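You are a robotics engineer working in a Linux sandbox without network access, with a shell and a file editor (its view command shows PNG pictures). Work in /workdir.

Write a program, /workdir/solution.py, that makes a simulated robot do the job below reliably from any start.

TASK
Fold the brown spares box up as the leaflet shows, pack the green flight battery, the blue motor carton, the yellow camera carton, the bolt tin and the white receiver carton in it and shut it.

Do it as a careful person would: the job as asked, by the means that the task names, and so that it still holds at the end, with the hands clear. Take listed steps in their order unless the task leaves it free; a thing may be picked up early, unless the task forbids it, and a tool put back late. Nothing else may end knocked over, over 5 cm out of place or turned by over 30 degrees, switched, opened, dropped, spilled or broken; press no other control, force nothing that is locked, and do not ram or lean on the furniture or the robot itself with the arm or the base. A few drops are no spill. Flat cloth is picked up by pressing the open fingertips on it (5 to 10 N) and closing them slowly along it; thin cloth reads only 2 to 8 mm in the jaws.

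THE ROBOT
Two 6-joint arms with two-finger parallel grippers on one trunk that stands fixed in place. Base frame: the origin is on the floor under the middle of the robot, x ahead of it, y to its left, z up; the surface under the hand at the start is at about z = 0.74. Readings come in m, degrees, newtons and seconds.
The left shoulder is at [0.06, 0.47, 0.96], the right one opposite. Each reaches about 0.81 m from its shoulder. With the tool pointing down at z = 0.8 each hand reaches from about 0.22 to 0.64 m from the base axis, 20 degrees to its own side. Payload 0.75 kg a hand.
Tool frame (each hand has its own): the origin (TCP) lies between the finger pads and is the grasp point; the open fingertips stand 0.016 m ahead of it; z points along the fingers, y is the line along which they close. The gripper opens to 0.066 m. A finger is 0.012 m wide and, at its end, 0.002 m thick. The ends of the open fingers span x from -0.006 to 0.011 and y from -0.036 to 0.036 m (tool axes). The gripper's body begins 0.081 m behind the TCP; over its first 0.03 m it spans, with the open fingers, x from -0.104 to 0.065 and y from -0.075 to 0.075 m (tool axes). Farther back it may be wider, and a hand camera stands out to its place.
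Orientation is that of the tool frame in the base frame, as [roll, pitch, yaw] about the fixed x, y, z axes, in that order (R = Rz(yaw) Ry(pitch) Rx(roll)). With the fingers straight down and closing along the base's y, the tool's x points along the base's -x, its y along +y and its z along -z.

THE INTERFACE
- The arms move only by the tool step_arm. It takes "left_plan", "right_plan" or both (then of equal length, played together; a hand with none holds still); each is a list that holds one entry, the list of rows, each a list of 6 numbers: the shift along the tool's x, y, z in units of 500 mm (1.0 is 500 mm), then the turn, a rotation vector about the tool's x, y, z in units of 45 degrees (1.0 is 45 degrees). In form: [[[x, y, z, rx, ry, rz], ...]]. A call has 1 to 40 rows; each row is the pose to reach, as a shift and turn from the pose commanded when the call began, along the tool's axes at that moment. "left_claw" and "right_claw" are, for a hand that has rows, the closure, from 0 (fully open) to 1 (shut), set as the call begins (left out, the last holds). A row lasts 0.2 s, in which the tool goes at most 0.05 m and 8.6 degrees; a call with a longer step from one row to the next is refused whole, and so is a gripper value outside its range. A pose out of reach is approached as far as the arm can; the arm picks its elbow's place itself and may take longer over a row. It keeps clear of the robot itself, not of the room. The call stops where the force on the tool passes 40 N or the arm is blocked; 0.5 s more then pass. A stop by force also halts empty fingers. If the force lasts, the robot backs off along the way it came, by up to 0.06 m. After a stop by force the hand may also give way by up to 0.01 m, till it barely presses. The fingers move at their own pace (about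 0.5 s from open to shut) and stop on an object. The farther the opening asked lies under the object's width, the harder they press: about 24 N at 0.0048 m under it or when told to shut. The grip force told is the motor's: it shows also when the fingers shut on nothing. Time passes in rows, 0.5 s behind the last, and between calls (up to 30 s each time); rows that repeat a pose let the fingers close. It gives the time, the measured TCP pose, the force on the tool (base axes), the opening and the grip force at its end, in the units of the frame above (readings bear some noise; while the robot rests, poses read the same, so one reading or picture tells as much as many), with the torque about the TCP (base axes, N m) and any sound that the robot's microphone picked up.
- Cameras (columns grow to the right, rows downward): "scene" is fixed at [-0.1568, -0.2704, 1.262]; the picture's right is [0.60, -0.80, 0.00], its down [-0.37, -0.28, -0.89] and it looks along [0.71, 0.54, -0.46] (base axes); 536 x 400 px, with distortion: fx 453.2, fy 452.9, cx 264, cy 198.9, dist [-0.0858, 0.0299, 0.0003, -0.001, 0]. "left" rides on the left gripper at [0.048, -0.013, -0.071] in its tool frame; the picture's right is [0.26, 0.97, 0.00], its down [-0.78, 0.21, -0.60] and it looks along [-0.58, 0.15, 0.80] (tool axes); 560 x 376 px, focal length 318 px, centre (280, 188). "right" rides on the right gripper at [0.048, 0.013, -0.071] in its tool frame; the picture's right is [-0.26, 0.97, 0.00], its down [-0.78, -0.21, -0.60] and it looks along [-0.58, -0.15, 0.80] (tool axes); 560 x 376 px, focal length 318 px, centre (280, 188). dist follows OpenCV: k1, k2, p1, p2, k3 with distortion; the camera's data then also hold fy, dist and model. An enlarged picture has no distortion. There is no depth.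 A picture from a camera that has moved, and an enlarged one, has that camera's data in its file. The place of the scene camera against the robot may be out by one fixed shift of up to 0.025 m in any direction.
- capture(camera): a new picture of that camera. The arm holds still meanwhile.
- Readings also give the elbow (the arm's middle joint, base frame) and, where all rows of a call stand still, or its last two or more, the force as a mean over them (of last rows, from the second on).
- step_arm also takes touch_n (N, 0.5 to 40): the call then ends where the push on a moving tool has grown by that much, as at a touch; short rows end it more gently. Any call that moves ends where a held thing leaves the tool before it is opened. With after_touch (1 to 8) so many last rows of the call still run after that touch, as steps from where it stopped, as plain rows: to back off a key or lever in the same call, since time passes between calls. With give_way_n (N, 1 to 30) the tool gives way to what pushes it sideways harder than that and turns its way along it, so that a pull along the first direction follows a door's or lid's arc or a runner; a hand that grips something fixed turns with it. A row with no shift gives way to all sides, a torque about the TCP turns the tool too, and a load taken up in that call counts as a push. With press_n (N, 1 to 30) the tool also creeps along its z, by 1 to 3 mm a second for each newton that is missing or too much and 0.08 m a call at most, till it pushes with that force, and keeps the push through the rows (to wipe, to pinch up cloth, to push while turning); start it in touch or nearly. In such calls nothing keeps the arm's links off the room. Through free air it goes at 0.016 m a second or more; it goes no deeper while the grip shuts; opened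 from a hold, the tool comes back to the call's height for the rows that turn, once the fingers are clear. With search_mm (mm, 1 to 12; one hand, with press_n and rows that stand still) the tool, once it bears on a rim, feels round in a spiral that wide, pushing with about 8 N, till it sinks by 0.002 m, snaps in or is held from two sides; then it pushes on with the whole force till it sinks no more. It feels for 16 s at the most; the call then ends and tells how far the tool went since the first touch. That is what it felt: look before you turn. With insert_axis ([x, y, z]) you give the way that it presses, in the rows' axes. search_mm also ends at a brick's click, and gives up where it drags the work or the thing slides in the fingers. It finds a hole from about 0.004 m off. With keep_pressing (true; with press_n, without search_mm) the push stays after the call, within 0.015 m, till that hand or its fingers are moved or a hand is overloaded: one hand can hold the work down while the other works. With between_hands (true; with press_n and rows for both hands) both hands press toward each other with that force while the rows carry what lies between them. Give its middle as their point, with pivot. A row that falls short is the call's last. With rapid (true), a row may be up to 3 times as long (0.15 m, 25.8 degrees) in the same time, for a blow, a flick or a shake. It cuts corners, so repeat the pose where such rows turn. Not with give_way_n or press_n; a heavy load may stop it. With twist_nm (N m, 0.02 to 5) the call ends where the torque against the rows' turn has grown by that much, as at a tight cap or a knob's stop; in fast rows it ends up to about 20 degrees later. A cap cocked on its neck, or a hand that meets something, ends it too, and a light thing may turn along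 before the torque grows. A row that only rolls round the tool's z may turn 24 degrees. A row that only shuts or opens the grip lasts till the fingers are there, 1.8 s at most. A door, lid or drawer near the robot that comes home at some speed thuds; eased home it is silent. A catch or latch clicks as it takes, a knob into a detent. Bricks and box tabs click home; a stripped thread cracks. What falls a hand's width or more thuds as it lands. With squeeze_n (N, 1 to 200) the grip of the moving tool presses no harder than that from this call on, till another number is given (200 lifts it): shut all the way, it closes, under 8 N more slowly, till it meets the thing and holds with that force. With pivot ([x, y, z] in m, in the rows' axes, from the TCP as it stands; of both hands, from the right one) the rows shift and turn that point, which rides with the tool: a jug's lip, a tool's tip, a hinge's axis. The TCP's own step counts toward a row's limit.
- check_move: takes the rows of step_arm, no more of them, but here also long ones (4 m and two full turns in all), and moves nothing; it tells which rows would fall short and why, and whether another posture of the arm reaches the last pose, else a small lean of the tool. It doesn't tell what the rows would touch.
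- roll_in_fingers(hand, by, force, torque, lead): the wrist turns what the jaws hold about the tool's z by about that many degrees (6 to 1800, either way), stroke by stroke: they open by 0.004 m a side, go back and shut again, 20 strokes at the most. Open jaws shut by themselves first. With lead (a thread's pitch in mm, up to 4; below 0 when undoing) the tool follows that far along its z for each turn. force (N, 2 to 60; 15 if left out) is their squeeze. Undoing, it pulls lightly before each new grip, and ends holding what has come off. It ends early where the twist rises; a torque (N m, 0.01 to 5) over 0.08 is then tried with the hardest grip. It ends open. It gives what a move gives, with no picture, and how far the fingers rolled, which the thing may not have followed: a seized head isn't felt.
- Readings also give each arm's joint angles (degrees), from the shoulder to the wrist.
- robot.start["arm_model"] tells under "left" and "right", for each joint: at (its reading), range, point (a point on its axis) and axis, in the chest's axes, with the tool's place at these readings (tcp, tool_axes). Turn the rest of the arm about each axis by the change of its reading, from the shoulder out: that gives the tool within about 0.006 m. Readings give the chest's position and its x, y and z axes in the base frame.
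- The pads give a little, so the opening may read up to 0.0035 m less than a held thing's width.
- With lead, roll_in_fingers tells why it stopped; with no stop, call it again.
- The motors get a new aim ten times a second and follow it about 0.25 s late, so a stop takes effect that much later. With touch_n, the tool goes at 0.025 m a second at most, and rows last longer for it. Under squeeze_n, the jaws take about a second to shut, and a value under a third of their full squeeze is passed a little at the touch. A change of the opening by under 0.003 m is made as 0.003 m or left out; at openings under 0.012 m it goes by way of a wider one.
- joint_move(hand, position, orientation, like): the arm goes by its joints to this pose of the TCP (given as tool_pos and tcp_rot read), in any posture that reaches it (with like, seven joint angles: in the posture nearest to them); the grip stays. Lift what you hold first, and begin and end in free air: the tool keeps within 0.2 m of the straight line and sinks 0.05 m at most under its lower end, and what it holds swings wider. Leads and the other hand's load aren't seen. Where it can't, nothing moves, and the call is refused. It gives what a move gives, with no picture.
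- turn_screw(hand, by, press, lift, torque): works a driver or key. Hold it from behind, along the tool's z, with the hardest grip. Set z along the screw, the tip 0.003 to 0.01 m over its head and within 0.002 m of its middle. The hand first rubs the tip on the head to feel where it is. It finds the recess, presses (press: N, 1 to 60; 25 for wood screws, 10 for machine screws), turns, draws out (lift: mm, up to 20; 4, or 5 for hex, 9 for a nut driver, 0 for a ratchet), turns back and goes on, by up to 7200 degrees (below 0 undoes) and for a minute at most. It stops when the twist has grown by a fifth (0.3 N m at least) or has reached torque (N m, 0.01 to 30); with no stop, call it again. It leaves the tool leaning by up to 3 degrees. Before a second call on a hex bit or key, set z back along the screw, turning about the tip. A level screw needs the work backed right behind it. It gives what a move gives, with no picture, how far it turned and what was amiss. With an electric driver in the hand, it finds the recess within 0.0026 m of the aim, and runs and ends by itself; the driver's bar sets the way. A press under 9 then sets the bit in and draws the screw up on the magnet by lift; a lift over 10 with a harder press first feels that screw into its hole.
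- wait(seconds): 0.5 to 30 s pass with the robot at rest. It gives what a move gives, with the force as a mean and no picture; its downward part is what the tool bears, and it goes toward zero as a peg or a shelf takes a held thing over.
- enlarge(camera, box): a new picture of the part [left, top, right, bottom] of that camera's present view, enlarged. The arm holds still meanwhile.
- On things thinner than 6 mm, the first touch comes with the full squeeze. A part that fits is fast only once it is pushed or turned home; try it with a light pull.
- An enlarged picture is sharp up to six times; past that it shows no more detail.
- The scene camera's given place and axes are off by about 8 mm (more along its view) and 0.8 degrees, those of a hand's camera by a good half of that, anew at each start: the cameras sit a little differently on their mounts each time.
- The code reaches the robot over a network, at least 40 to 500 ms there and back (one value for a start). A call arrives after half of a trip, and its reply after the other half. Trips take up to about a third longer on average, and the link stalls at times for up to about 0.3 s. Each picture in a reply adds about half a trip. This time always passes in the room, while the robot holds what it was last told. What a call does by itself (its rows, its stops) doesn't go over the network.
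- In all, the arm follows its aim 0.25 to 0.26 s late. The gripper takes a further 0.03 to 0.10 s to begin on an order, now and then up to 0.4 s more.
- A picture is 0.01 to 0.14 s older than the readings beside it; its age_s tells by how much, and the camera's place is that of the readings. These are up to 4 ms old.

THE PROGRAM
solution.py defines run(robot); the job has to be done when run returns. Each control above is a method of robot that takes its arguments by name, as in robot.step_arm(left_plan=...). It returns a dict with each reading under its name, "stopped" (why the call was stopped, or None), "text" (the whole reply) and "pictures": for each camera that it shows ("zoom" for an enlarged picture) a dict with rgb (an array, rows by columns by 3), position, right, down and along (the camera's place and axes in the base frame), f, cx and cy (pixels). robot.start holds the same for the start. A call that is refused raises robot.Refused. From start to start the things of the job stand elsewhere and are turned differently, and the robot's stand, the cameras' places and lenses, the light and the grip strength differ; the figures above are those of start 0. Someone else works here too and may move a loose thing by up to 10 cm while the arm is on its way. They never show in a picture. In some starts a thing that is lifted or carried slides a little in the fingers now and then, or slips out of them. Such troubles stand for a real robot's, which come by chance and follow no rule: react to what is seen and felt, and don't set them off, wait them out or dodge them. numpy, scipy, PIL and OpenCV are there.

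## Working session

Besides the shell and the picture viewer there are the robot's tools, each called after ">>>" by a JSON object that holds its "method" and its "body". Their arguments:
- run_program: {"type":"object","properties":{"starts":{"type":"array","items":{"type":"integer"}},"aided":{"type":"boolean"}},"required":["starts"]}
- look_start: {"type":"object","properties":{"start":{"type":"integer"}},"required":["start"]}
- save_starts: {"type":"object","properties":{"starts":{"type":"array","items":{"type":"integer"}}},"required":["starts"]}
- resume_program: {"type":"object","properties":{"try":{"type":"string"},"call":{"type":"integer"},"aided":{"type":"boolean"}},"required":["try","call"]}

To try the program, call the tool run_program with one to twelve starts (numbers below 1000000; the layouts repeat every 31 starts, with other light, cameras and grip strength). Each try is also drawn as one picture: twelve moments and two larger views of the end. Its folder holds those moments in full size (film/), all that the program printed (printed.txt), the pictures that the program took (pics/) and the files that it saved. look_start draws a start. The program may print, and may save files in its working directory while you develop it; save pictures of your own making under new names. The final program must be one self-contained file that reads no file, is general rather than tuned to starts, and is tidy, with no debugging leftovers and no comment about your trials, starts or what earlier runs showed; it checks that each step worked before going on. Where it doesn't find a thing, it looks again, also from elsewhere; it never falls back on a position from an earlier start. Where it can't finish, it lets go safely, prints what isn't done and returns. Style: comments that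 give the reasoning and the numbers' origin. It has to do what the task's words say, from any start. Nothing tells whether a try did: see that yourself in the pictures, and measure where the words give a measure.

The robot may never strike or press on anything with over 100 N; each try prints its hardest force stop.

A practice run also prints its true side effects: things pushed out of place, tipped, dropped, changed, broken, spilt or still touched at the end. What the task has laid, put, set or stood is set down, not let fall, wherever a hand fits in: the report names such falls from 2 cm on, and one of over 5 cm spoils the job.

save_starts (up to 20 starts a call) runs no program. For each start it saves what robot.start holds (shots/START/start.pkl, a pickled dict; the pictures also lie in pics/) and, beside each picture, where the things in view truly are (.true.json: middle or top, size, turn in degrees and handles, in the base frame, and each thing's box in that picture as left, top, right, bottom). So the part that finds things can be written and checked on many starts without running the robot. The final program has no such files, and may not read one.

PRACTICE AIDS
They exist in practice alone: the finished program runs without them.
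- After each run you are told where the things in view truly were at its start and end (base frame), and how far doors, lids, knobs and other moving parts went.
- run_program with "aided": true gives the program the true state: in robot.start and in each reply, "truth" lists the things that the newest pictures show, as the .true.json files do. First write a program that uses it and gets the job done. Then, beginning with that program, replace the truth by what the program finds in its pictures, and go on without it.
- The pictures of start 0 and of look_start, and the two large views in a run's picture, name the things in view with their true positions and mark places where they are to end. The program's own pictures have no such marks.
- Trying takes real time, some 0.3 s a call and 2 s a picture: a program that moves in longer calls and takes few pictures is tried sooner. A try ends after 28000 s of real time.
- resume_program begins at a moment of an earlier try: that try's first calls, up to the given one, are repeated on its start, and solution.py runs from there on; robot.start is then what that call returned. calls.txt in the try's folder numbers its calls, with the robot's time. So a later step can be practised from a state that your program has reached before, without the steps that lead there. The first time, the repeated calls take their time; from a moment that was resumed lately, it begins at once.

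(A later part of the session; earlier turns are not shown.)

View /workdir/m0.png

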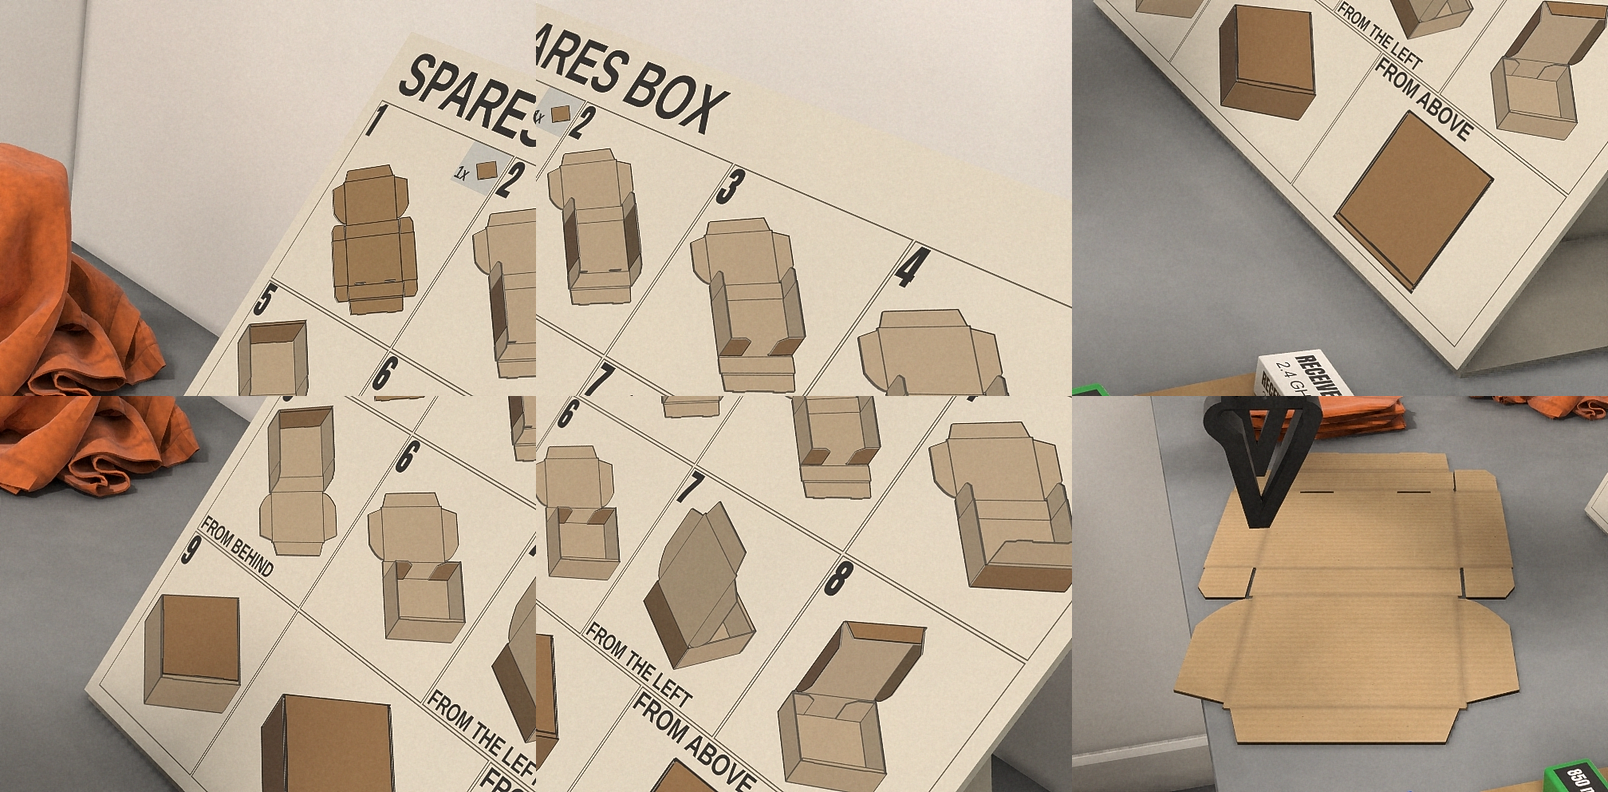

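```bash
cd /workdir; python3 - <<'E'
import json,glob
for s in range(31):
    T={}
    for f in glob.glob(f'/workdir/shots/{s}/pics/*.true.json'):
        for t in json.load(open(f))['things']: T[t['name']]=t
    print(s,[ (n,T[n]['centre'],T[n].get('size'),T[n].get('yaw')) for n in T if not any(k in n for k in ['brown','carton','tin','battery','picking','goggles'])])
names=set()
for f in glob.glob(f'/workdir/shots/*/pics/*.true.json'):
    for t in json.load(open(f))['things']: names.add(t['name'])
print(names)
E
cat > solution.py <<'E'
import json, numpy as np
from PIL import Image
def run(robot):
    k=0
    for y in (60,120,180):
        for x in (340,420):
            r=robot.enlarge(camera='scene',box=[x,y,x+116,y+86]); k+=1
E
```

```text
0 []
1 []
2 [('purple antenna', [0.539, -0.36, 0.773], [0.017, 0.016, 0.046], -90.0)]
3 [('black tray', [0.489, -0.668, 0.757], [0.22, 0.29, 0.035], -90.0)]
4 []
5 []
6 []
7 [('purple antenna', [0.539, -0.41, 0.773], [0.017, 0.016, 0.046], -90.0)]
8 []
9 []
10 []
11 []
12 [('purple antenna', [0.539, -0.46, 0.773], [0.017, 0.016, 0.046], -90.0)]
13 []
14 []
15 [('purple antenna', [0.589, -0.36, 0.773], [0.017, 0.016, 0.046], -90.0)]
16 [('purple antenna', [0.589, -0.47, 0.773], [0.017, 0.016, 0.046], -90.0), ('antenna holder', [0.589, -0.44, 0.749], [0.11, 0.04, 0.018], -90.0)]
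17 [('purple antenna', [0.589, -0.41, 0.773], [0.017, 0.016, 0.046], -90.0)]
18 [('purple antenna', [0.539, -0.42, 0.773], [0.017, 0.016, 0.046], -90.0)]
19 [('purple antenna', [0.589, -0.41, 0.773], [0.017, 0.016, 0.046], -90.0)]
20 []
21 []
22 []
23 []
24 []
25 []
26 [('purple antenna', [0.539, -0.46, 0.773], [0.017, 0.016, 0.046], -90.0)]
27 [('black tray', [0.439, -0.518, 0.757], [0.22, 0.29, 0.035], -90.0)]
28 []
29 []
30 [('purple antenna', [0.539, -0.42, 0.773], [0.017, 0.016, 0.046], -90.0), ('antenna holder', [0.539, -0.39, 0.749], [0.11, 0.04, 0.018], -90.0)]
{'brown spares box lid flap', 'brown spares box right lid wing', 'brown spares box front wall', 'brown spares box right back ear', 'bolt tin', 'brown spares box lid', 'video goggles', 'brown spares box right side', 'brown spares box right front ear', 'brown spares box left front ear', 'brown spares box', 'brown spares box wall top', 'black tray', 'green flight battery', 'blue motor carton', 'brown spares box back wall', 'brown spares box left lid wing', 'brown spares box left side', 'brown spares box inside', 'purple antenna', 'picking board', 'white receiver carton', 'brown spares box inner wall', 'antenna holder', 'brown spares box left back ear', 'yellow camera carton'}
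```

>>> {"method": "run_program", "body": {"starts": [15]}}

```text
start 15: the program ran to its end; ended at 2 s after 6 calls; force stops 0; side effects: none; picture: runs/004_start15/film.png
truly, at the start (base frame, m): brown spares box middle [0.498, 0.29, 0.741], turned 169.0 degrees; green flight battery middle [0.538, -0.185, 0.76], turned -93.0 degrees; brown spares box inside top [0.498, 0.288, 0.743], turned 169.0 degrees; blue motor carton middle [0.41, -0.159, 0.759], turned -92.0 degrees; yellow camera carton middle [0.47, -0.216, 0.759], turned -101.0 degrees; bolt tin middle [0.594, -0.237, 0.756], turned -96.0 degrees; white receiver carton middle [0.645, -0.179, 0.756], turned -102.0 degrees; brown spares box right back ear middle [0.356, 0.198, 0.741], turned to 0.0 degrees (shut 90.0, open 0.0); brown spares box right lid wing middle [0.344, 0.083, 0.741], turned to 0.0 degrees (shut 90.0, open 0.0); brown spares box lid middle [0.455, 0.065, 0.741], turned to 0.0 degrees (shut 90.0, open 0.0); brown spares box back wall middle [0.476, 0.175, 0.741], turned to -0.0 degrees (shut 90.0, open 0.0); picking board middle [0.522, -0.196, 0.743], turned -96.0 degrees; brown spares box right side middle [0.378, 0.313, 0.741], turned to 0.0 degrees (shut 90.0, open 0.0); video goggles middle [0.465, -0.39, 0.766], turned -90.0 degrees; brown spares box lid flap middle [0.435, -0.041, 0.741], turned to 0.0 degrees (shut 90.0, open 0.0); purple antenna middle [0.589, -0.36, 0.773], turned -90.0 degrees
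truly, at the end (base frame, m): brown spares box middle [0.498, 0.29, 0.741], turned 169.0 degrees; green flight battery middle [0.538, -0.185, 0.76], turned -93.0 degrees; brown spares box inside top [0.498, 0.288, 0.743], turned 169.0 degrees; blue motor carton middle [0.41, -0.159, 0.759], turned -92.0 degrees; yellow camera carton middle [0.47, -0.216, 0.759], turned -101.0 degrees; bolt tin middle [0.594, -0.237, 0.756], turned -96.0 degrees; white receiver carton middle [0.645, -0.179, 0.756], turned -102.0 degrees; brown spares box right back ear middle [0.356, 0.198, 0.741], turned to 0.0 degrees (shut 90.0, open 0.0); brown spares box right lid wing middle [0.344, 0.083, 0.741], turned to 0.0 degrees (shut 90.0, open 0.0); brown spares box lid middle [0.455, 0.065, 0.741], turned to 0.0 degrees (shut 90.0, open 0.0); brown spares box back wall middle [0.476, 0.175, 0.741], turned to -0.0 degrees (shut 90.0, open 0.0); picking board middle [0.522, -0.196, 0.743], turned -96.0 degrees; brown spares box right side middle [0.378, 0.313, 0.741], turned to 0.0 degrees (shut 90.0, open 0.0); video goggles middle [0.465, -0.39, 0.766], turned -90.0 degrees; brown spares box lid flap middle [0.435, -0.041, 0.741], turned to 0.0 degrees (shut 90.0, open 0.0); purple antenna middle [0.589, -0.36, 0.773], turned -90.0 degrees
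truly, parts that move: brown spares box right back ear turns from 90 (shut) to 0 (open) degrees: 0 at the start, 0 to 0 on the way, 0 at the end; brown spares box right lid wing turns from 90 (shut) to 0 (open) degrees: 0 at the start, 0 to 0 on the way, 0 at the end; brown spares box lid turns from 90 (shut) to 0 (open) degrees: 0 at the start, 0 to 0 on the way, 0 at the end; brown spares box back wall turns from 90 (shut) to 0 (open) degrees: -0 at the start, -0 to -0 on the way, -0 at the end; brown spares box right side turns from 90 (shut) to 0 (open) degrees: 0 at the start, 0 to 0 on the way, 0 at the end; brown spares box lid flap turns from 90 (shut) to 0 (open) degrees: 0 at the start, 0 to 0 on the way, 0 at the end
```

```bash
cd /workdir; cat > tools_rect.py <<'E'
import json, numpy as np, cv2, glob, sys
def loadpic(p):
    c=json.load(open(p[:-4]+'.json'))
    c={k:(np.array(v) if isinstance(v,list) else v) for k,v in c.items()}
    c['rgb']=cv2.imread(p)[:,:,::-1].copy()
    return c
def proj(c,P):
    d=P-c['position']
    z=d@c['along']; x=d@c['right']/z; y=d@c['down']/z
    if 'dist' in c:
        k1,k2,p1,p2,k3=c['dist']; r2=x*x+y*y; s=1+k1*r2+k2*r2*r2+k3*r2**3
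        x,y=x*s+2*p1*x*y+p2*(r2+2*x*x), y*s+p1*(r2+2*y*y)+2*p2*x*y
    return np.stack([c['f']*x+c['cx'],c.get('fy',c['f'])*y+c['cy']],-1), z
E
python3 - <<'E'
import sys; sys.path.insert(0,'/workdir')
from tools_rect import *
ps=[loadpic(f'/workdir/runs/004_start15/pics/00{i}_zoom.png') for i in range(1,7)]
c=ps[0]
# mosaic in pinhole image
F=2000
W,H=1100,1100
u,v=np.meshgrid(np.arange(W)+300,np.arange(H)-650)
D=c['along']+u[...,None]/F*c['right']+v[...,None]/F*c['down']+c['position']
out=np.zeros((H,W,3),np.uint8)
for p in ps:
    uv,_=proj(p,D); uv=uv.astype(np.float32)
    im=cv2.remap(p['rgb'],uv[...,0],uv[...,1],cv2.INTER_CUBIC)
    m=(uv[...,0]>1)&(uv[...,0]<534)&(uv[...,1]>1)&(uv[...,1]<394)
    out[m]=im[m]
cv2.imwrite('/workdir/m0.png',out[:,:,::-1])
E
python3 - <<'E'
import json,glob,numpy as np
G={}
for s in range(31):
    T={}
    for f in glob.glob(f'/workdir/shots/{s}/pics/*.true.json'):
        for t in json.load(open(f))['things']: T[t['name']]=t
    b=T['brown spares box']; a=np.radians(b['yaw']); 
    R=np.array([[np.cos(a),-np.sin(a),0],[np.sin(a),np.cos(a),0],[0,0,1]]); c=np.array(b['centre'])
    for n,t in T.items():
        if n.startswith('brown') and 'pivot' in t:
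            G.setdefault(n,[]).append(np.r_[R.T@(np.array(t['centre'])-c),R.T@(np.array(t['pivot'])-c),R.T@np.array(t['axis']),R.T@(np.array(t.get('handles',[c])[0])-c),t['shut_open']])
np.set_printoptions(precision=1,suppress=True,linewidth=200)
for n,v in G.items():
    m=np.mean(v,0); print(n[17:].ljust(16),len(v),'c',m[:2]*1000,'piv',m[3:6]*1000,'ax',m[6:9],'h',m[9:11]*1000,m[12:])
E
```

```text
right lid wing   30 c [111.7 232.6] piv [ 91.7 229.3   0. ] ax [ 0. -1.  0.] h [126.8 244.4] [90.  0.]
lid              30 c [ -0.3 229.2] piv [ -0.2 142.5   0. ] ax [1. 0. 0.] h [0. 0.] [90.  0.]
right back ear   30 c [121.9 116.8] piv [122.6  88.3   0. ] ax [1. 0. 0.] h [117.6 138.7] [90.  0.]
lid flap         25 c [ -0.3 336.7] piv [ -0.3 315.5   0. ] ax [1. 0. 0.] h [ -0.2 350.4] [90.  0.]
back wall        28 c [ -0.1 117.2] piv [-0.1 91.4  0. ] ax [1. 0. 0.] h [0. 0.] [90.  0.]
left lid wing    19 c [-112.2  232.5] piv [-92.3 229.3   0. ] ax [-0.  1.  0.] h [-127.3  244.2] [90.  0.]
left back ear    18 c [-122.2  116.6] piv [-122.8   88.     0. ] ax [1. 0. 0.] h [-112.1  138.4] [90.  0.]
right side       23 c [122.2   0. ] piv [96.5  0.2  0. ] ax [ 0. -1.  0.] h [0. 0.] [90.  0.]
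front wall       1 c [   0.  -117.5] piv [  0.3 -91.5   0. ] ax [-1.  0.  0.] h [0. 0.] [90.  0.]
wall top         1 c [  -0.4 -145.8] piv [  -0.6 -142.6    0. ] ax [-1.  0.  0.] h [0. 0.] [90.  0.]
left front ear   1 c [-122.3 -116.3] piv [-123.2  -87.5    0. ] ax [-1.  0.  0.] h [-112.  -139.1] [90.  0.]
inner wall       1 c [  -0.5 -174.9] piv [  -0.2 -148.9    0. ] ax [-1.  0.  0.] h [  -0.5 -191.1] [90.  0.]
left side        5 c [-122.4   -0.1] piv [-96.6   0.1   0. ] ax [-0.  1.  0.] h [0. 0.] [90.  0.]
right front ear  3 c [ 121.4 -117.8] piv [122.2 -88.6   0. ] ax [-1.  0.  0.] h [ 117.3 -140.4] [90.  0.]
```

View /workdir/m0.png

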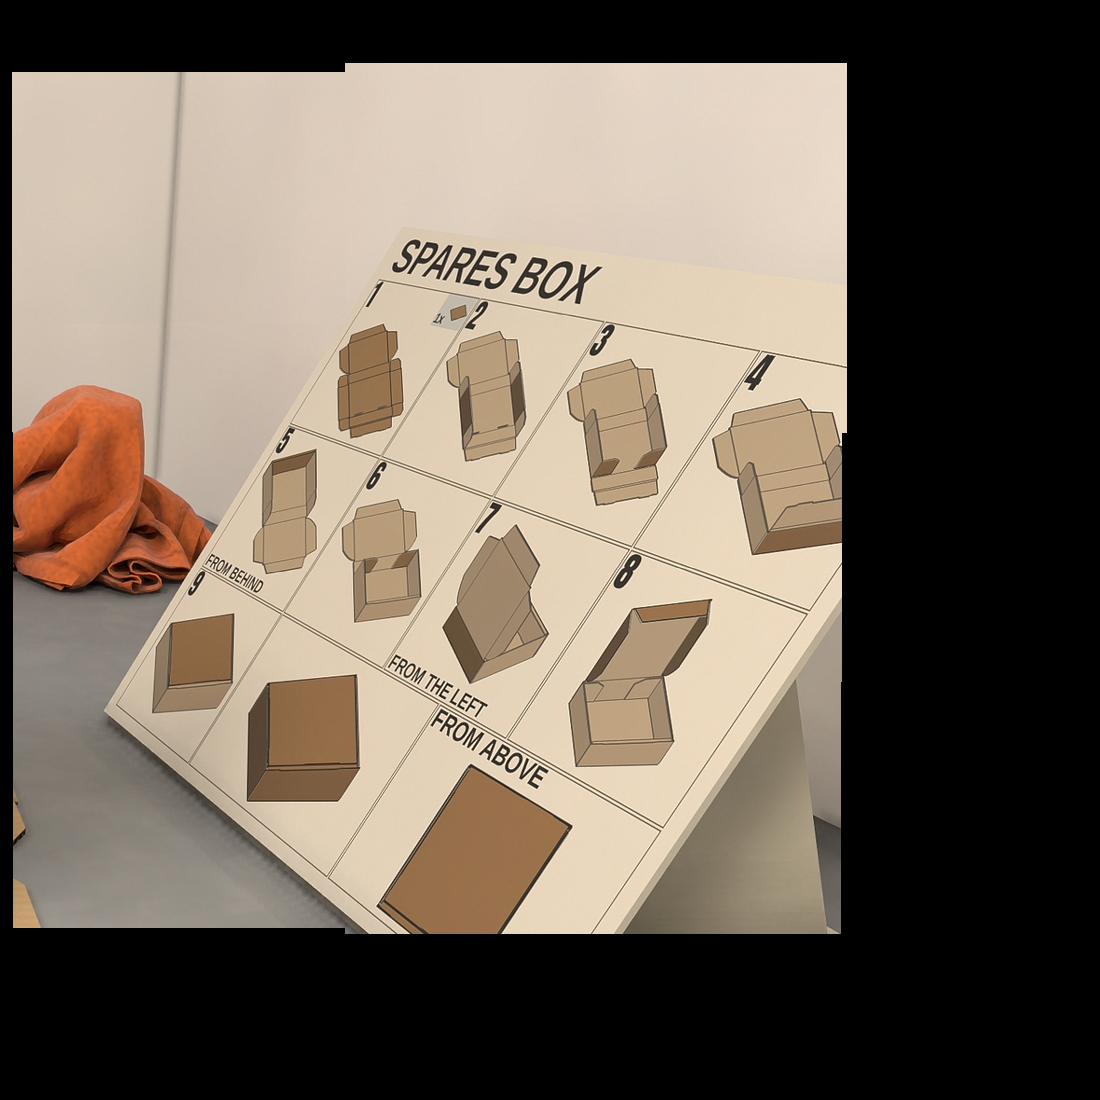

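```bash
cd /workdir
cat > solution.py <<'E'
import json, time, numpy as np
from scipy.spatial.transform import Rotation as Rot
np.set_printoptions(precision=4,suppress=True,linewidth=200)
def meas(r,h): return np.array(r[h+'_tool_pos']), Rot.from_euler('xyz',r[h+'_tcp_rot'],degrees=True)
def run(robot):
    r=robot.start
    p,R=meas(r,'left'); print(p,R.as_euler('xyz',degrees=True))
    def mv(p1,R1,**kw):
        nonlocal p,R
        d=R.inv().apply(p1-p); w=(R.inv()*R1).as_rotvec(degrees=True)
        n=int(max(1,np.ceil(np.linalg.norm(d)/0.04),np.ceil(np.linalg.norm(w)/8)))
        rows=[list(np.r_[d*k/n/0.5,w*k/n/45]) for k in range(1,n+1)]
        t=time.time()
        r=robot.step_arm(left_plan=[rows],**kw)
        p,R=p1,R1
        a,b=meas(r,'left')
        print('t',r['time'],round(time.time()-t,2),'err',(a-p)*1000,(b*R.inv()).as_rotvec(degrees=True),r['left_ft_force'],r['stopped'],list(r['pictures']))
        return r
    D=Rot.from_euler('xyz',[180,0,180],degrees=True)
    r=mv(p,R); print(r['text']); print(r.keys())
    r=mv(np.array([0.40,0.30,1.05]),D)
    r=mv(np.array([0.40,0.30,1.05]),D)
    r=mv(np.array([0.40,0.30,1.05]),D*Rot.from_euler('y',30,degrees=True))
    r=robot.capture(camera='left')
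    r=mv(np.array([0.40,0.30,0.85]),D,left_claw=1)
    r=robot.capture(camera='left')
    r=mv(np.array([0.45,0.40,0.80]),D)
    r=mv(np.array([0.45,0.40,0.73]),D,touch_n=4); print(r['text'])
    r=mv(p,R); print(r['text'])
    r=mv(p+[0,0,0.05],R); print(r['text'])
    r=mv(p,R)
    print(robot.check_move(left_plan=[[[0,-1.0,0,0,0,0]]]))
E
```

```text
(no output)
```

>>> {"method": "run_program", "body": {"starts": [0], "aided": true}}

```text
start 0: the program ran to its end; ended at 15 s after 13 calls; force stops 0; side effects: none; picture: runs/005_start0/film.png
truly, at the start (base frame, m): brown spares box middle [0.466, 0.405, 0.741], turned 174.0 degrees; green flight battery middle [0.514, -0.094, 0.76], turned -82.0 degrees; brown spares box inside top [0.466, 0.404, 0.743], turned 174.0 degrees; blue motor carton middle [0.384, -0.093, 0.759], turned -81.0 degrees; yellow camera carton middle [0.454, -0.137, 0.759], turned -90.0 degrees; bolt tin middle [0.58, -0.135, 0.756], turned -85.0 degrees; white receiver carton middle [0.618, -0.067, 0.756], turned -91.0 degrees; brown spares box right lid wing middle [0.331, 0.186, 0.741], turned to 0.0 degrees (shut 90.0, open 0.0); brown spares box lid middle [0.443, 0.177, 0.741], turned to 0.0 degrees (shut 90.0, open 0.0); brown spares box right back ear middle [0.333, 0.302, 0.741], turned to 0.0 degrees (shut 90.0, open 0.0); brown spares box lid flap middle [0.432, 0.07, 0.741], turned to 0.0 degrees (shut 90.0, open 0.0); brown spares box back wall middle [0.454, 0.289, 0.741], turned to -0.0 degrees (shut 90.0, open 0.0); brown spares box left lid wing middle [0.554, 0.162, 0.741], turned to 0.0 degrees (shut 90.0, open 0.0); brown spares box left back ear middle [0.576, 0.277, 0.741],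 turned to 0.0 degrees (shut 90.0, open 0.0); brown spares box right side middle [0.345, 0.418, 0.741], turned to 0.0 degrees (shut 90.0, open 0.0); picking board middle [0.501, -0.107, 0.743], turned -85.0 degrees
truly, at the end (base frame, m): brown spares box middle [0.466, 0.405, 0.741], turned 174.0 degrees; green flight battery middle [0.514, -0.094, 0.76], turned -82.0 degrees; brown spares box inside top [0.466, 0.404, 0.743], turned 174.0 degrees; blue motor carton middle [0.384, -0.093, 0.759], turned -81.0 degrees; yellow camera carton middle [0.454, -0.137, 0.759], turned -90.0 degrees; bolt tin middle [0.58, -0.135, 0.756], turned -85.0 degrees; white receiver carton middle [0.618, -0.067, 0.756], turned -91.0 degrees; brown spares box right side middle [0.345, 0.418, 0.742], turned to 0.0 degrees (shut 90.0, open 0.0); brown spares box back wall middle [0.454, 0.289, 0.741], turned to -0.0 degrees (shut 90.0, open 0.0); brown spares box front wall middle [0.479, 0.522, 0.742], turned to 0.0 degrees (shut 90.0, open 0.0); brown spares box left side middle [0.588, 0.393, 0.742], turned to 0.0 degrees (shut 90.0, open 0.0); brown spares box right back ear middle [0.333, 0.302, 0.742], turned to 0.0 degrees (shut 90.0, open 0.0); brown spares box wall top middle [0.482, 0.551, 0.742], turned to -0.0 degrees (shut 90.0, open 0.0); brown spares box right front ear middle [0.357, 0.535, 0.742], turned to -0.0 degrees (shut 90.0, open 0.0); brown spares box left back ear middle [0.576, 0.277, 0.742], turned to 0.0 degrees (shut 90.0, open 0.0); brown spares box inner wall middle [0.485, 0.579, 0.742], turned to -0.0 degrees (shut 90.0, open 0.0)
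truly, parts that move: brown spares box right lid wing turns from 90 (shut) to 0 (open) degrees: 0 at the start, 0 to 0 on the way, 0 at the end; brown spares box lid turns from 90 (shut) to 0 (open) degrees: 0 at the start, 0 to 0 on the way, 0 at the end; brown spares box right back ear turns from 90 (shut) to 0 (open) degrees: 0 at the start, 0 to 0 on the way, 0 at the end; brown spares box lid flap turns from 90 (shut) to 0 (open) degrees: 0 at the start, 0 to 0 on the way, 0 at the end; brown spares box back wall turns from 90 (shut) to 0 (open) degrees: -0 at the start, -0 to -0 on the way, -0 at the end; brown spares box left lid wing turns from 90 (shut) to 0 (open) degrees: 0 at the start, 0 to 0 on the way, 0 at the end; brown spares box left back ear turns from 90 (shut) to 0 (open) degrees: 0 at the start, 0 to 0 on the way, 0 at the end; brown spares box right side turns from 90 (shut) to 0 (open) degrees: 0 at the start, 0 to 0 on the way, 0 at the end
 [0.166, 0.146], 'yaw': 174.0}, {'name': 'blue motor carton', 'centre': [0.384, -0.093, 0.759], 'size': [0.044, 0.044, 0.027], 'yaw': -81.0, 'tilt': 0, 'foot_top_z': [0.746, 0.773]}, {'name': 'yellow camera carton', 'centre': [0.454, -0.137, 0.759], 'size': [0.05, 0.036, 0.026], 'yaw': -90.0, 'tilt': 0, 'foot_top_z': [0.746, 0.772]}, {'name': 'bolt tin', 'centre': [0.58, -0.135, 0.756], 'size': [0.045, 0.044, 0.02], 'yaw': -85.0, 'tilt': 0, 'foot_top_z': [0.746, 0.766]}, {'name': 'white receiver carton', 'centre': [0.618, -0.067, 0.756], 'size': [0.042, 0.03, 0.02], 'yaw': -91.0, 'tilt': 0, 'foot_top_z': [0.746, 0.766]}, {'name': 'brown spares box right side', 'centre': [0.345, 0.418, 0.742], 'moves': 'turns', 'axis': [0.1, 0.99, 0.0], 'pivot': [0.37, 0.415, 0.741], 'now': 0.0, 'shut_open': [90.0, 0.0]}, {'name':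 'brown spares box back wall', 'centre': [0.454, 0.289, 0.741], 'moves': 'turns', 'axis': [-0.99, 0.1, 0.0], 'pivot': [0.457, 0.314, 0.741], 'now': -0.0, 'shut_open': [90.0, 0.0]}, {'name': 'brown spares box front wall', 'centre': [0.479, 0.522, 0.742], 'moves': 'turns', 'axis': [0.99, -0.1, 0.0], 'pivot': [0.476, 0.496, 0.741], 'now': 0.0, 'shut_open': [90.0, 0.0]}, {'name': 'brown spares box left side', 'centre': [0.588, 0.393, 0.742], 'moves': 'turns', 'axis': [-0.1, -0.99, 0.0], 'pivot': [0.562, 0.395, 0.741], 'now': 0.0, 'shut_open': [90.0, 0.0]}, {'name': 'brown spares box right back ear', 'centre': [0.333, 0.302, 0.742], 'handles': [[0.335, 0.28, 0.742]], 'moves': 'turns', 'axis': [-0.99, 0.1, 0.0], 'pivot': [0.335, 0.33, 0.742], 'now': 0.0, 'shut_open': [90.0, 0.0]}, {'name': 'brown spares box wall top', 'centre': [0.482, 0.551, 0.742], 'moves': 'turns', 'axis': [0.99, -0.1, 0.0], 'pivot': [0.481, 0.547, 0.742], 'now': -0.0, 'shut_open': [90.0, 0.0]}, {'name': 'brown spares box right front ear', 'centre': [0.357, 0.535, 0.742], 'handles': [[0.364, 0.557, 0.742]], 'moves': 'turns', 'axis': [0.99, -0.1, 0.0], 'pivot': [0.353, 0.506, 0.742], 'now': -0.0, 'shut_open': [90.0, 0.0]}, {'name': 'brown spares box left back ear', 'centre': [0.576, 0.277, 0.742], 'handles': [[0.563, 0.256, 0.742]], 'moves': 'turns', 'axis': [-0.99, 0.1, 0.0], 'pivot': [0.579, 0.305, 0.742], 'now': 0.0, 'shut_open': [90.0, 0.0]}, {'name': 'brown spares box inner wall', 'centre': [0.485, 0.579, 0.742], 'handles': [[0.486, 0.596, 0.742]], 'moves': 'turns', 'axis': [0.99, -0.1, 0.0], 'pivot': [0.482, 0.554, 0.742], 'now': -0.0, 'shut_open': [90.0, 0.0]}], 'pictures': {}}
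```

```bash
cd /workdir; d=$(ls -d runs/* | tail -1); grep -v -e '^right_' -e '^chest' $d/printed.txt | cut -c1-700; ls $d/pics; cat $d/calls.txt | cut -c1-200
```

```text
[0.3747 0.1863 0.9682] [179.5  -0.5 179.9]
t 0.9 0.99 err [-0.3 -0.1  0.1] [ 0.0002  0.1    -0.    ] [-5.0, 3.8, -1.6] None []
time: 0.9
left_tool_pos: [0.3744, 0.1862, 0.9683]
left_tcp_rot: [179.5, -0.6, 179.9]
left_ft_force: [-5.0, 3.8, -1.6]
left_mean force: [-4.67, 3.97, -2.31]
left_wrist_torque: [-0.16, -0.29, 0.01]
left_gripper_width: 0.066
left_grip_force: 0.0
left_joint angles: [42.1, 14.7, 0.0, 88.2, 0.0, 77.8, 41.9]
left_elbow: [0.1589, 0.3801, 1.235]
left joints allow a turn about the tool's z of: [210.0, -130.0]
dict_keys(['stopped', 'text', 'time', 'left_tool_pos', 'left_tcp_rot', 'left_ft_force', 'left_mean force', 'left_wrist_torque', 'left_gripper_width', 'left_grip_force', 'left_joint angles', 'left_elbow', 'right_tool_pos', 'right_tcp_rot', 'right_ft_force', 'right_mean force', 'right_wrist_torque', 'right_gripper_width', 'right_grip_force', 'right_joint angles', 'right_elbow', "left joints allow a turn about the tool's z of", 'chest position', 'chest axes', 'truth', 'pictures'])
t 2.4 1.74 err [ -0.7  -2.2 -10.6] [0.3988 1.3003 0.0955] [-0.2, 0.1, -6.5] None []
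t 3.4 0.8 err [-0.2 -1.1 -9.6] [0.2989 1.3003 0.0966] [1.5, -2.0, -5.1] None []
t 4.9 1.45 err [-1.6  0.3  2.7] [-0.4375 -0.7985 -0.153 ] [-14.1, 4.8, -6.4] None []
t 7.2 2.27 err [ 0.3 -1.5  1. ] [-0.4     0.7     0.0024] [6.5, -1.9, -0.1] None []
t 9.0 1.78 err [-3.  -4.7  3.3] [-0.3998  0.1007 -0.1997] [-8.2, 1.5, 2.9] None []
t 12.1 3.49 err [ 1.9 -4.2 29.2] [-0.6004 -0.4995 -0.1026] [-1.5, -1.1, 2.2] stopped in row 2 (left hand): the force on the tool changed by as much as was asked; the commanded pose now lies on the row's line, as far along as the tool got []
time: 12.1
left_tool_pos: [0.4519, 0.3958, 0.7592]
left_tcp_rot: [-179.4, 0.5, 179.9]
left_ft_force: [-1.5, -1.1, 2.2]
left_wrist_torque: [-0.04, -0.31, -0.01]
left_gripper_width: 0.0
left_grip_force: 18.6
left_joint angles: [10.5, 30.5, 0.0, 109.3, 0.8, 39.6, 9.7]
left_elbow: [0.26, 0.4331, 1.188]
left joints allow a turn about the tool's z of: [180.0, -160.0]
stopped in row 2 (left hand): the force on the tool changed by as much as was asked; the commanded pose now lies on the row's line, as far along as the tool got
t 13.0 1.81 err [ 1.9 -4.2 29.3] [-0.6004 -0.4995 -0.1026] [2.9, -1.3, -0.2] None []
time: 13.0
left_tool_pos: [0.4519, 0.3958, 0.7593]
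left_tcp_rot: [-179.4, 0.5, 179.9]
left_ft_force: [2.9, -1.3, -0.2]
left_mean force: [1.6, -0.51, 0.56]
left_wrist_torque: [-0.07, -0.19, 0.0]
left_gripper_width: 0.0
left_grip_force: 18.1
left_joint angles: [10.5, 30.5, 0.0, 109.3, 0.8, 39.7, 9.7]
left_elbow: [0.26, 0.4331, 1.188]
left joints allow a turn about the tool's z of: [180.0, -160.0]
t 14.1 1.41 err [-6.5 -2.5 18.8] [-0.2988  1.4003 -0.0963] [2.4, -0.2, -6.8] None []
time: 14.1
left_tool_pos: [0.4435, 0.3975, 0.7988]
left_tcp_rot: [-179.7, -1.4, 179.9]
left_ft_force: [2.4, -0.2, -6.8]
left_wrist_torque: [-0.06, -0.24, 0.03]
left_gripper_width: 0.0
left_grip_force: 18.0
left_joint angles: [10.4, 24.7, 0.0, 109.3, 0.7, 47.3, 9.8]
left_elbow: [0.2369, 0.4371, 1.2079]
left joints allow a turn about the tool's z of: [180.0, -160.0]
t 15.0 0.7 err [-6.7 -2.  19.9] [-0.2987  1.5003 -0.0961] [2.5, -1.0, -7.3] None []
{'stopped': None, 'text': 'left hand would fall short: row 1 (row 1: joint 2 at its end (1 is at the shoulder); short by 0.11 m and 0.0 degrees; no clear posture reaches the last pose from here)', 'left hand would fall short': 'row 1 (row 1: joint 2 at its end (1 is at the shoulder); short by 0.11 m and 0.0 degrees; no clear posture reaches the last pose from here)', 'truth': [{'name': 'brown spares box', 'centre': [0.466, 0.405, 0.741], 'size': [0.193, 0.183, 0.003], 'yaw': 174.0, 'tilt': 0, 'foot_top_z': [0.74, 0.743]}, {'name': 'green flight battery', 'centre': [0.514, -0.094, 0.76], 'size': [0.075, 0.034, 0.029], 'yaw': -82.0, 'tilt': 0, 'foot_top_z': [0.746, 0.775]}, {'name': 'brown spa
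000_left.json
000_left.png
000_right.json
000_right.png
000_scene.json
000_scene.png
005_left.json
005_left.png
008_left.json
008_left.png
1 0.9 s step_arm
2 2.4 s step_arm
3 3.4 s step_arm
4 4.9 s step_arm
5 5.2 s capture
6 7.2 s step_arm
7 7.4 s capture
8 9.0 s step_arm
9 12.1 s step_arm
10 13.0 s step_arm
11 14.1 s step_arm
12 15.0 s step_arm
13 15.2 s check_move
```

```bash
cd /workdir; d=runs/005_start0; python3 -c "
from PIL import Image
W=Image.new('RGB',(560*2,376))
for i,n in enumerate(['005','008']):
    W.paste(Image.open(f'$d/pics/{n}_left.png'),(i*560,0))
W.save('m0.png')
"; python3 -c "
from PIL import Image
print(Image.open('$d/film.png').size, Image.open('$d/film/00_0s.png').size)"; ls $d/film
```

```text
(1280, 1000) (640, 400)
00_0s.png
01_0s.png
02_5s.png
03_5s.png
04_5s.png
05_5s.png
06_12s.png
07_12s.png
08_12s.png
09_12s.png
10_15s.png
11_15s.png
```

View /workdir/m0.png

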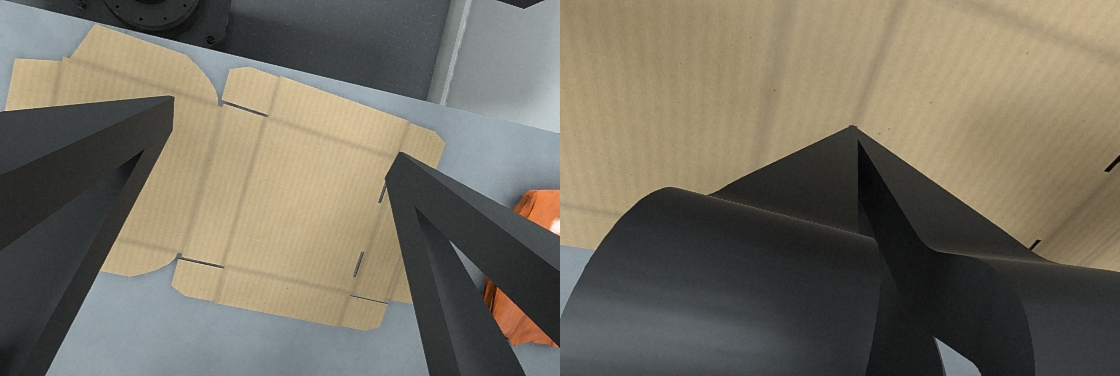

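View /workdir/runs/005_start0/film.png

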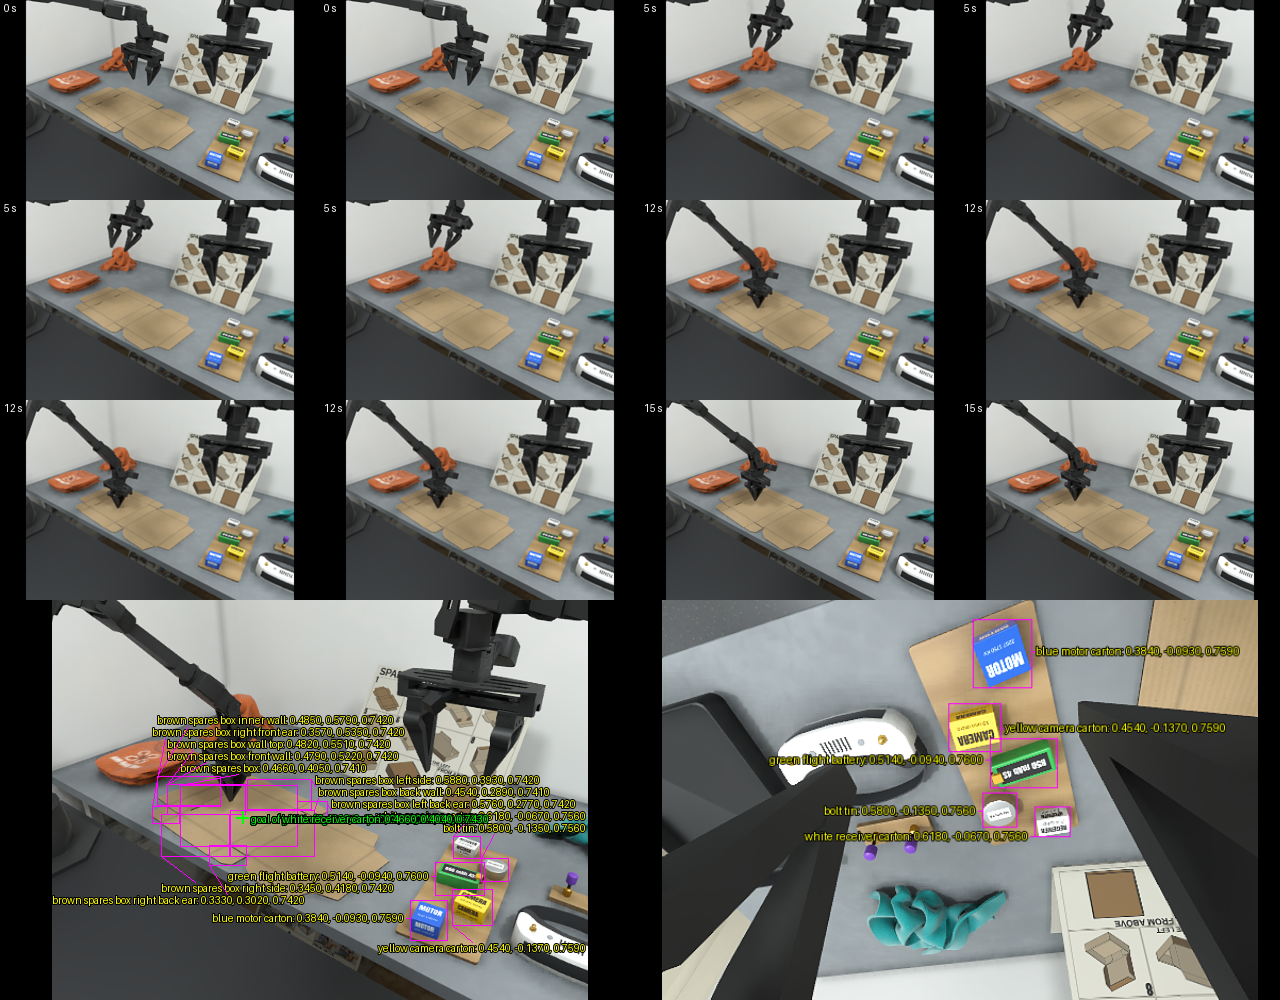

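```bash
mkdir -p /workdir/src /workdir/exp; cd /workdir; cat > src/kin.py <<'E'
import numpy as np
from scipy.spatial.transform import Rotation as Rot

def unit(v):
    v = np.asarray(v, float)
    return v / np.linalg.norm(v)

def rot(axis, deg):
    return Rot.from_rotvec(unit(axis) * np.radians(deg)).as_matrix()

def rotvec(R):
    return Rot.from_matrix(R).as_rotvec()

def pose(R=None, p=(0, 0, 0)):
    T = np.eye(4)
    if R is not None:
        T[:3, :3] = R
    T[:3, 3] = p
    return T

def inv(T):
    return pose(T[:3, :3].T, -T[:3, :3].T @ T[:3, 3])

def apply(T, P):
    return np.asarray(P, float) @ T[:3, :3].T + T[:3, 3]

def _rx(a):
    c, s = np.cos(a), np.sin(a)
    return np.array([[1, 0, 0], [0, c, -s], [0, s, c]])
def _ry(a):
    c, s = np.cos(a), np.sin(a)
    return np.array([[c, 0, s], [0, 1, 0], [-s, 0, c]])
def _rz(a):
    c, s = np.cos(a), np.sin(a)
    return np.array([[c, -s, 0], [s, c, 0], [0, 0, 1]])

FLANGE = np.array([[0, 0, 1.], [0, 1, 0], [-1, 0, 0]])
class Kin:
    def __init__(self, side, start):
        m = start['arm_model'][side]
        self.s = 1.0 if side == 'left' else -1.0
        self.sh = np.array(m['point'][1]) + np.array(start['chest position'])
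        self.lim = np.radians(np.delete(np.array(m['range']), 2, 0))
        self.L3 = 0.2
    def chain(self, q):
        s = self.s
        R1 = _rz(-s * q[0]); R2 = R1 @ _ry(q[1])
        el = self.sh + R2 @ [0.06, 0, 0.3]
        R3 = R2 @ _ry(q[2] - np.pi / 2)
        wr = el + R3[:, 0] * 0.3
        R4 = R3 @ _rx(-s * q[3]); R5 = R4 @ _ry(q[4]); R6 = R5 @ _rx(-s * q[5])
        tcp = wr + R6[:, 0] * self.L3
        axes = np.array([[0, 0, -s], R1[:, 1], R1[:, 1], -s * R3[:, 0], R4[:, 1], -s * R5[:, 0]])
        pts = np.array([self.sh, self.sh, el, wr, wr, wr])
        return pose(R6 @ FLANGE, tcp), axes, pts
    def fk(self, q):
        return self.chain(q)[0]
    def jac(self, q):
        T, ax, pts = self.chain(q)
        return np.vstack([np.cross(ax, T[:3, 3] - pts).T, ax.T])
    def ik(self, T, near=None):
        s = self.s
        w = T[:3, 3] - T[:3, 2] * self.L3 - self.sh
        q0 = -s * np.arctan2(w[1], w[0])
        r = np.hypot(w[0], w[1]); d = np.hypot(r, w[2])
        L1 = np.hypot(0.06, 0.3); b = np.arctan2(0.06, 0.3)
        ca = (L1 ** 2 + d * d - 0.09) / (2 * L1 * d)
        cb = (L1 ** 2 + 0.09 - d * d) / (2 * L1 * 0.3)
        if abs(ca) > 1 or abs(cb) > 1:
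            return None
        q1 = np.arctan2(r, w[2]) - np.arccos(ca) - b
        q2 = np.pi - np.arccos(cb) + b
        R3 = _rz(-s * q0) @ _ry(q1 + q2 - np.pi / 2)
        # note: forearm pitch below the level = q1 + q2' - 90 with q2' the joint reading
        q2r = None
        el = _ry(q1) @ [0.06, 0, 0.3]
        pitch = -np.arctan2(w[2] - el[2], r - el[0])
        q2 = pitch - q1 + np.pi / 2
        R3 = _rz(-s * q0) @ _ry(pitch)
        M = R3.T @ T[:3, :3] @ FLANGE.T
        best = None
        for sg in (1, -1):
            q4 = sg * np.arccos(np.clip(M[0, 0], -1, 1))
            a = np.arctan2(sg * M[1, 0], -sg * M[2, 0]); c = np.arctan2(sg * M[0, 1], sg * M[0, 2])
            q = np.array([q0, q1, q2, -s * a, q4, -s * c])
            if near is None:
                return q
            cost = np.abs(q - near)[3:].sum()
            if best is None or cost < best[0]:
                best = cost, q
        return best[1]

def reading(r, h):
    return pose(Rot.from_euler('xyz', r[h + '_tcp_rot'], degrees=True).as_matrix(), r[h + '_tool_pos'])
def joints(r, h):
    return np.radians(np.delete(np.array(r[h + '_joint angles']), 2))
E
python3 - <<'E'
import sys,pickle; sys.path.insert(0,'/workdir/src')
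from kin import *
np.set_printoptions(precision=2,suppress=True,linewidth=200)
for s in range(0,31,3):
    d=pickle.load(open(f'/workdir/shots/{s}/start.pkl','rb'))
    for h in ('left','right'):
        k=Kin(h,d); q=np.radians(np.delete(d['arm_model'][h]['at'],2)); T=k.fk(q); M=reading(d,h)
        print(s,h,k.sh,(T[:3,3]-M[:3,3])*1000,np.degrees(rotvec(T[:3,:3].T@M[:3,:3])),np.degrees(k.ik(T)-q),M[:3,3],d[h+'_tcp_rot'])
E
```

```text
0 left [0.06 0.47 0.96] [-0.06 -0.35 -0.41] [-0.   -0.01 -0.05] [ 0. -0.  0.  0.  0. -0.] [0.37 0.19 0.97] [179.5, -0.5, 179.9]
0 right [ 0.06 -0.47  0.96] [-0.05  0.21 -0.64] [ 0.05 -0.03  0.09] [ 0.  0. -0. -0.  0.  0.] [ 0.34 -0.11  1.04] [-179.4, -0.4, -180.0]
3 left [0.06 0.47 0.96] [ 0.31 -0.29 -0.36] [ 0.03 -0.07 -0.11] [ 0. -0.  0. -0. -0.  0.] [0.34 0.08 1.04] [179.3, -0.5, -180.0]
3 right [ 0.06 -0.47  0.96] [-0.24 -0.26 -0.37] [ 0.04 -0.07  0.  ] [ 0.  0.  0. -0. -0.  0.] [ 0.3  -0.74  0.96] [178.6, -1.4, -180.0]
6 left [0.06 0.47 0.96] [ 0.17 -0.6  -0.33] [-0.05 -0.05 -0.08] [ 0. -0.  0.  0. -0.  0.] [0.41 0.25 1.02] [179.6, -0.6, 180.0]
6 right [ 0.06 -0.47  0.96] [ 0.22  0.2  -0.58] [ 0.04 -0.04  0.05] [ 0.  0. -0. -0.  0. -0.] [ 0.34 -0.11  0.99] [-179.3, -0.4, 180.0]
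9 left [0.06 0.47 0.96] [ 0.01 -0.36 -0.3 ] [ 0.   -0.09 -0.  ] [ 0. -0.  0. -0.  0.  0.] [0.37 0.19 1.02] [179.6, -0.3, 179.9]
9 right [ 0.06 -0.47  0.96] [ 0.21  0.42 -0.5 ] [-0.   -0.07  0.05] [ 0.  0. -0. -0.  0.  0.] [ 0.34 -0.11  1.  ] [-179.4, -0.4, -179.9]
12 left [0.06 0.47 0.96] [ 0.13 -0.58 -0.42] [ 0.04 -0.03 -0.08] [ 0. -0.  0. -0. -0.  0.] [0.29 0.04 1.04] [179.3, -0.5, 180.0]
12 right [ 0.06 -0.47  0.96] [ 0.19 -0.05 -0.42] [-0.01 -0.03  0.02] [ 0. -0.  0. -0. -0.  0.] [ 0.34 -0.24  1.01] [-179.7, -0.4, -179.9]
15 left [0.06 0.47 0.96] [ 0.44 -0.32 -0.36] [-0.   -0.02 -0.07] [ 0.  0.  0. -0. -0.  0.] [0.32 0.14 1.03] [179.4, -0.5, 180.0]
15 right [ 0.06 -0.47  0.96] [ 0.42  0.21 -0.41] [ 0.03 -0.09 -0.  ] [ 0.  0.  0.  0. -0.  0.] [ 0.36 -0.21  1.04] [-179.6, -0.4, -179.7]
18 left [0.06 0.47 0.96] [ 0.28 -0.18 -0.37] [0.03 0.01 0.  ] [-0. -0.  0.  0. -0. -0.] [0.34 0.1  1.04] [179.4, -0.6, 179.9]
18 right [ 0.06 -0.47  0.96] [ 0.29  0.09 -0.25] [ 0.03 -0.06  0.01] [-0.  0. -0. -0.  0. -0.] [ 0.42 -0.3   1.05] [-179.6, -0.6, -179.9]
21 left [0.06 0.47 0.96] [ 0.39 -0.43 -0.37] [-0.04 -0.   -0.08] [ 0.  0.  0. -0.  0. -0.] [0.39 0.15 0.95] [179.4, -0.6, 180.0]
21 right [ 0.06 -0.47  0.96] [ 0.19  0.12 -0.36] [ 0.03 -0.07  0.02] [-0.  0. -0. -0.  0. -0.] [ 0.38 -0.18  1.02] [-179.5, -0.5, -179.9]
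24 left [0.06 0.47 0.96] [ 0.22 -0.18 -0.5 ] [-0.01 -0.1  -0.03] [-0.  0.  0.  0. -0. -0.] [0.34 0.1  1.02] [179.4, -0.4, 179.9]
24 right [ 0.06 -0.47  0.96] [ 0.14  0.35 -0.53] [ 0.02 -0.02  0.08] [ 0. -0.  0.  0.  0.  0.] [ 0.41 -0.23  0.97] [-179.5, -0.6, 180.0]
27 left [0.06 0.47 0.96] [ 0.35 -0.18 -0.08] [ 0.02 -0.06 -0.06] [-0.  0.  0. -0.  0.  0.] [0.32 0.14 0.99] [179.5, -0.4, 179.9]
27 right [ 0.06 -0.47  0.96] [ 0.22 -0.14 -0.23] [-0.   -0.01  0.  ] [ 0.  0.  0.  0. -0.  0.] [ 0.35 -0.69  0.98] [178.7, -1.9, 180.0]
30 left [0.06 0.47 0.96] [-0.06 -0.51 -0.47] [-0.03 -0.02 -0.11] [ 0.  0. -0.  0.  0.  0.] [0.28 0.06 1.07] [179.3, -0.5, -179.9]
30 right [ 0.06 -0.47  0.96] [ 0.3  -0.05 -0.22] [-0.03 -0.05  0.05] [ 0. -0.  0.  0.  0.  0.] [ 0.36 -0.22  1.01] [-179.7, -0.4, -179.9]
```

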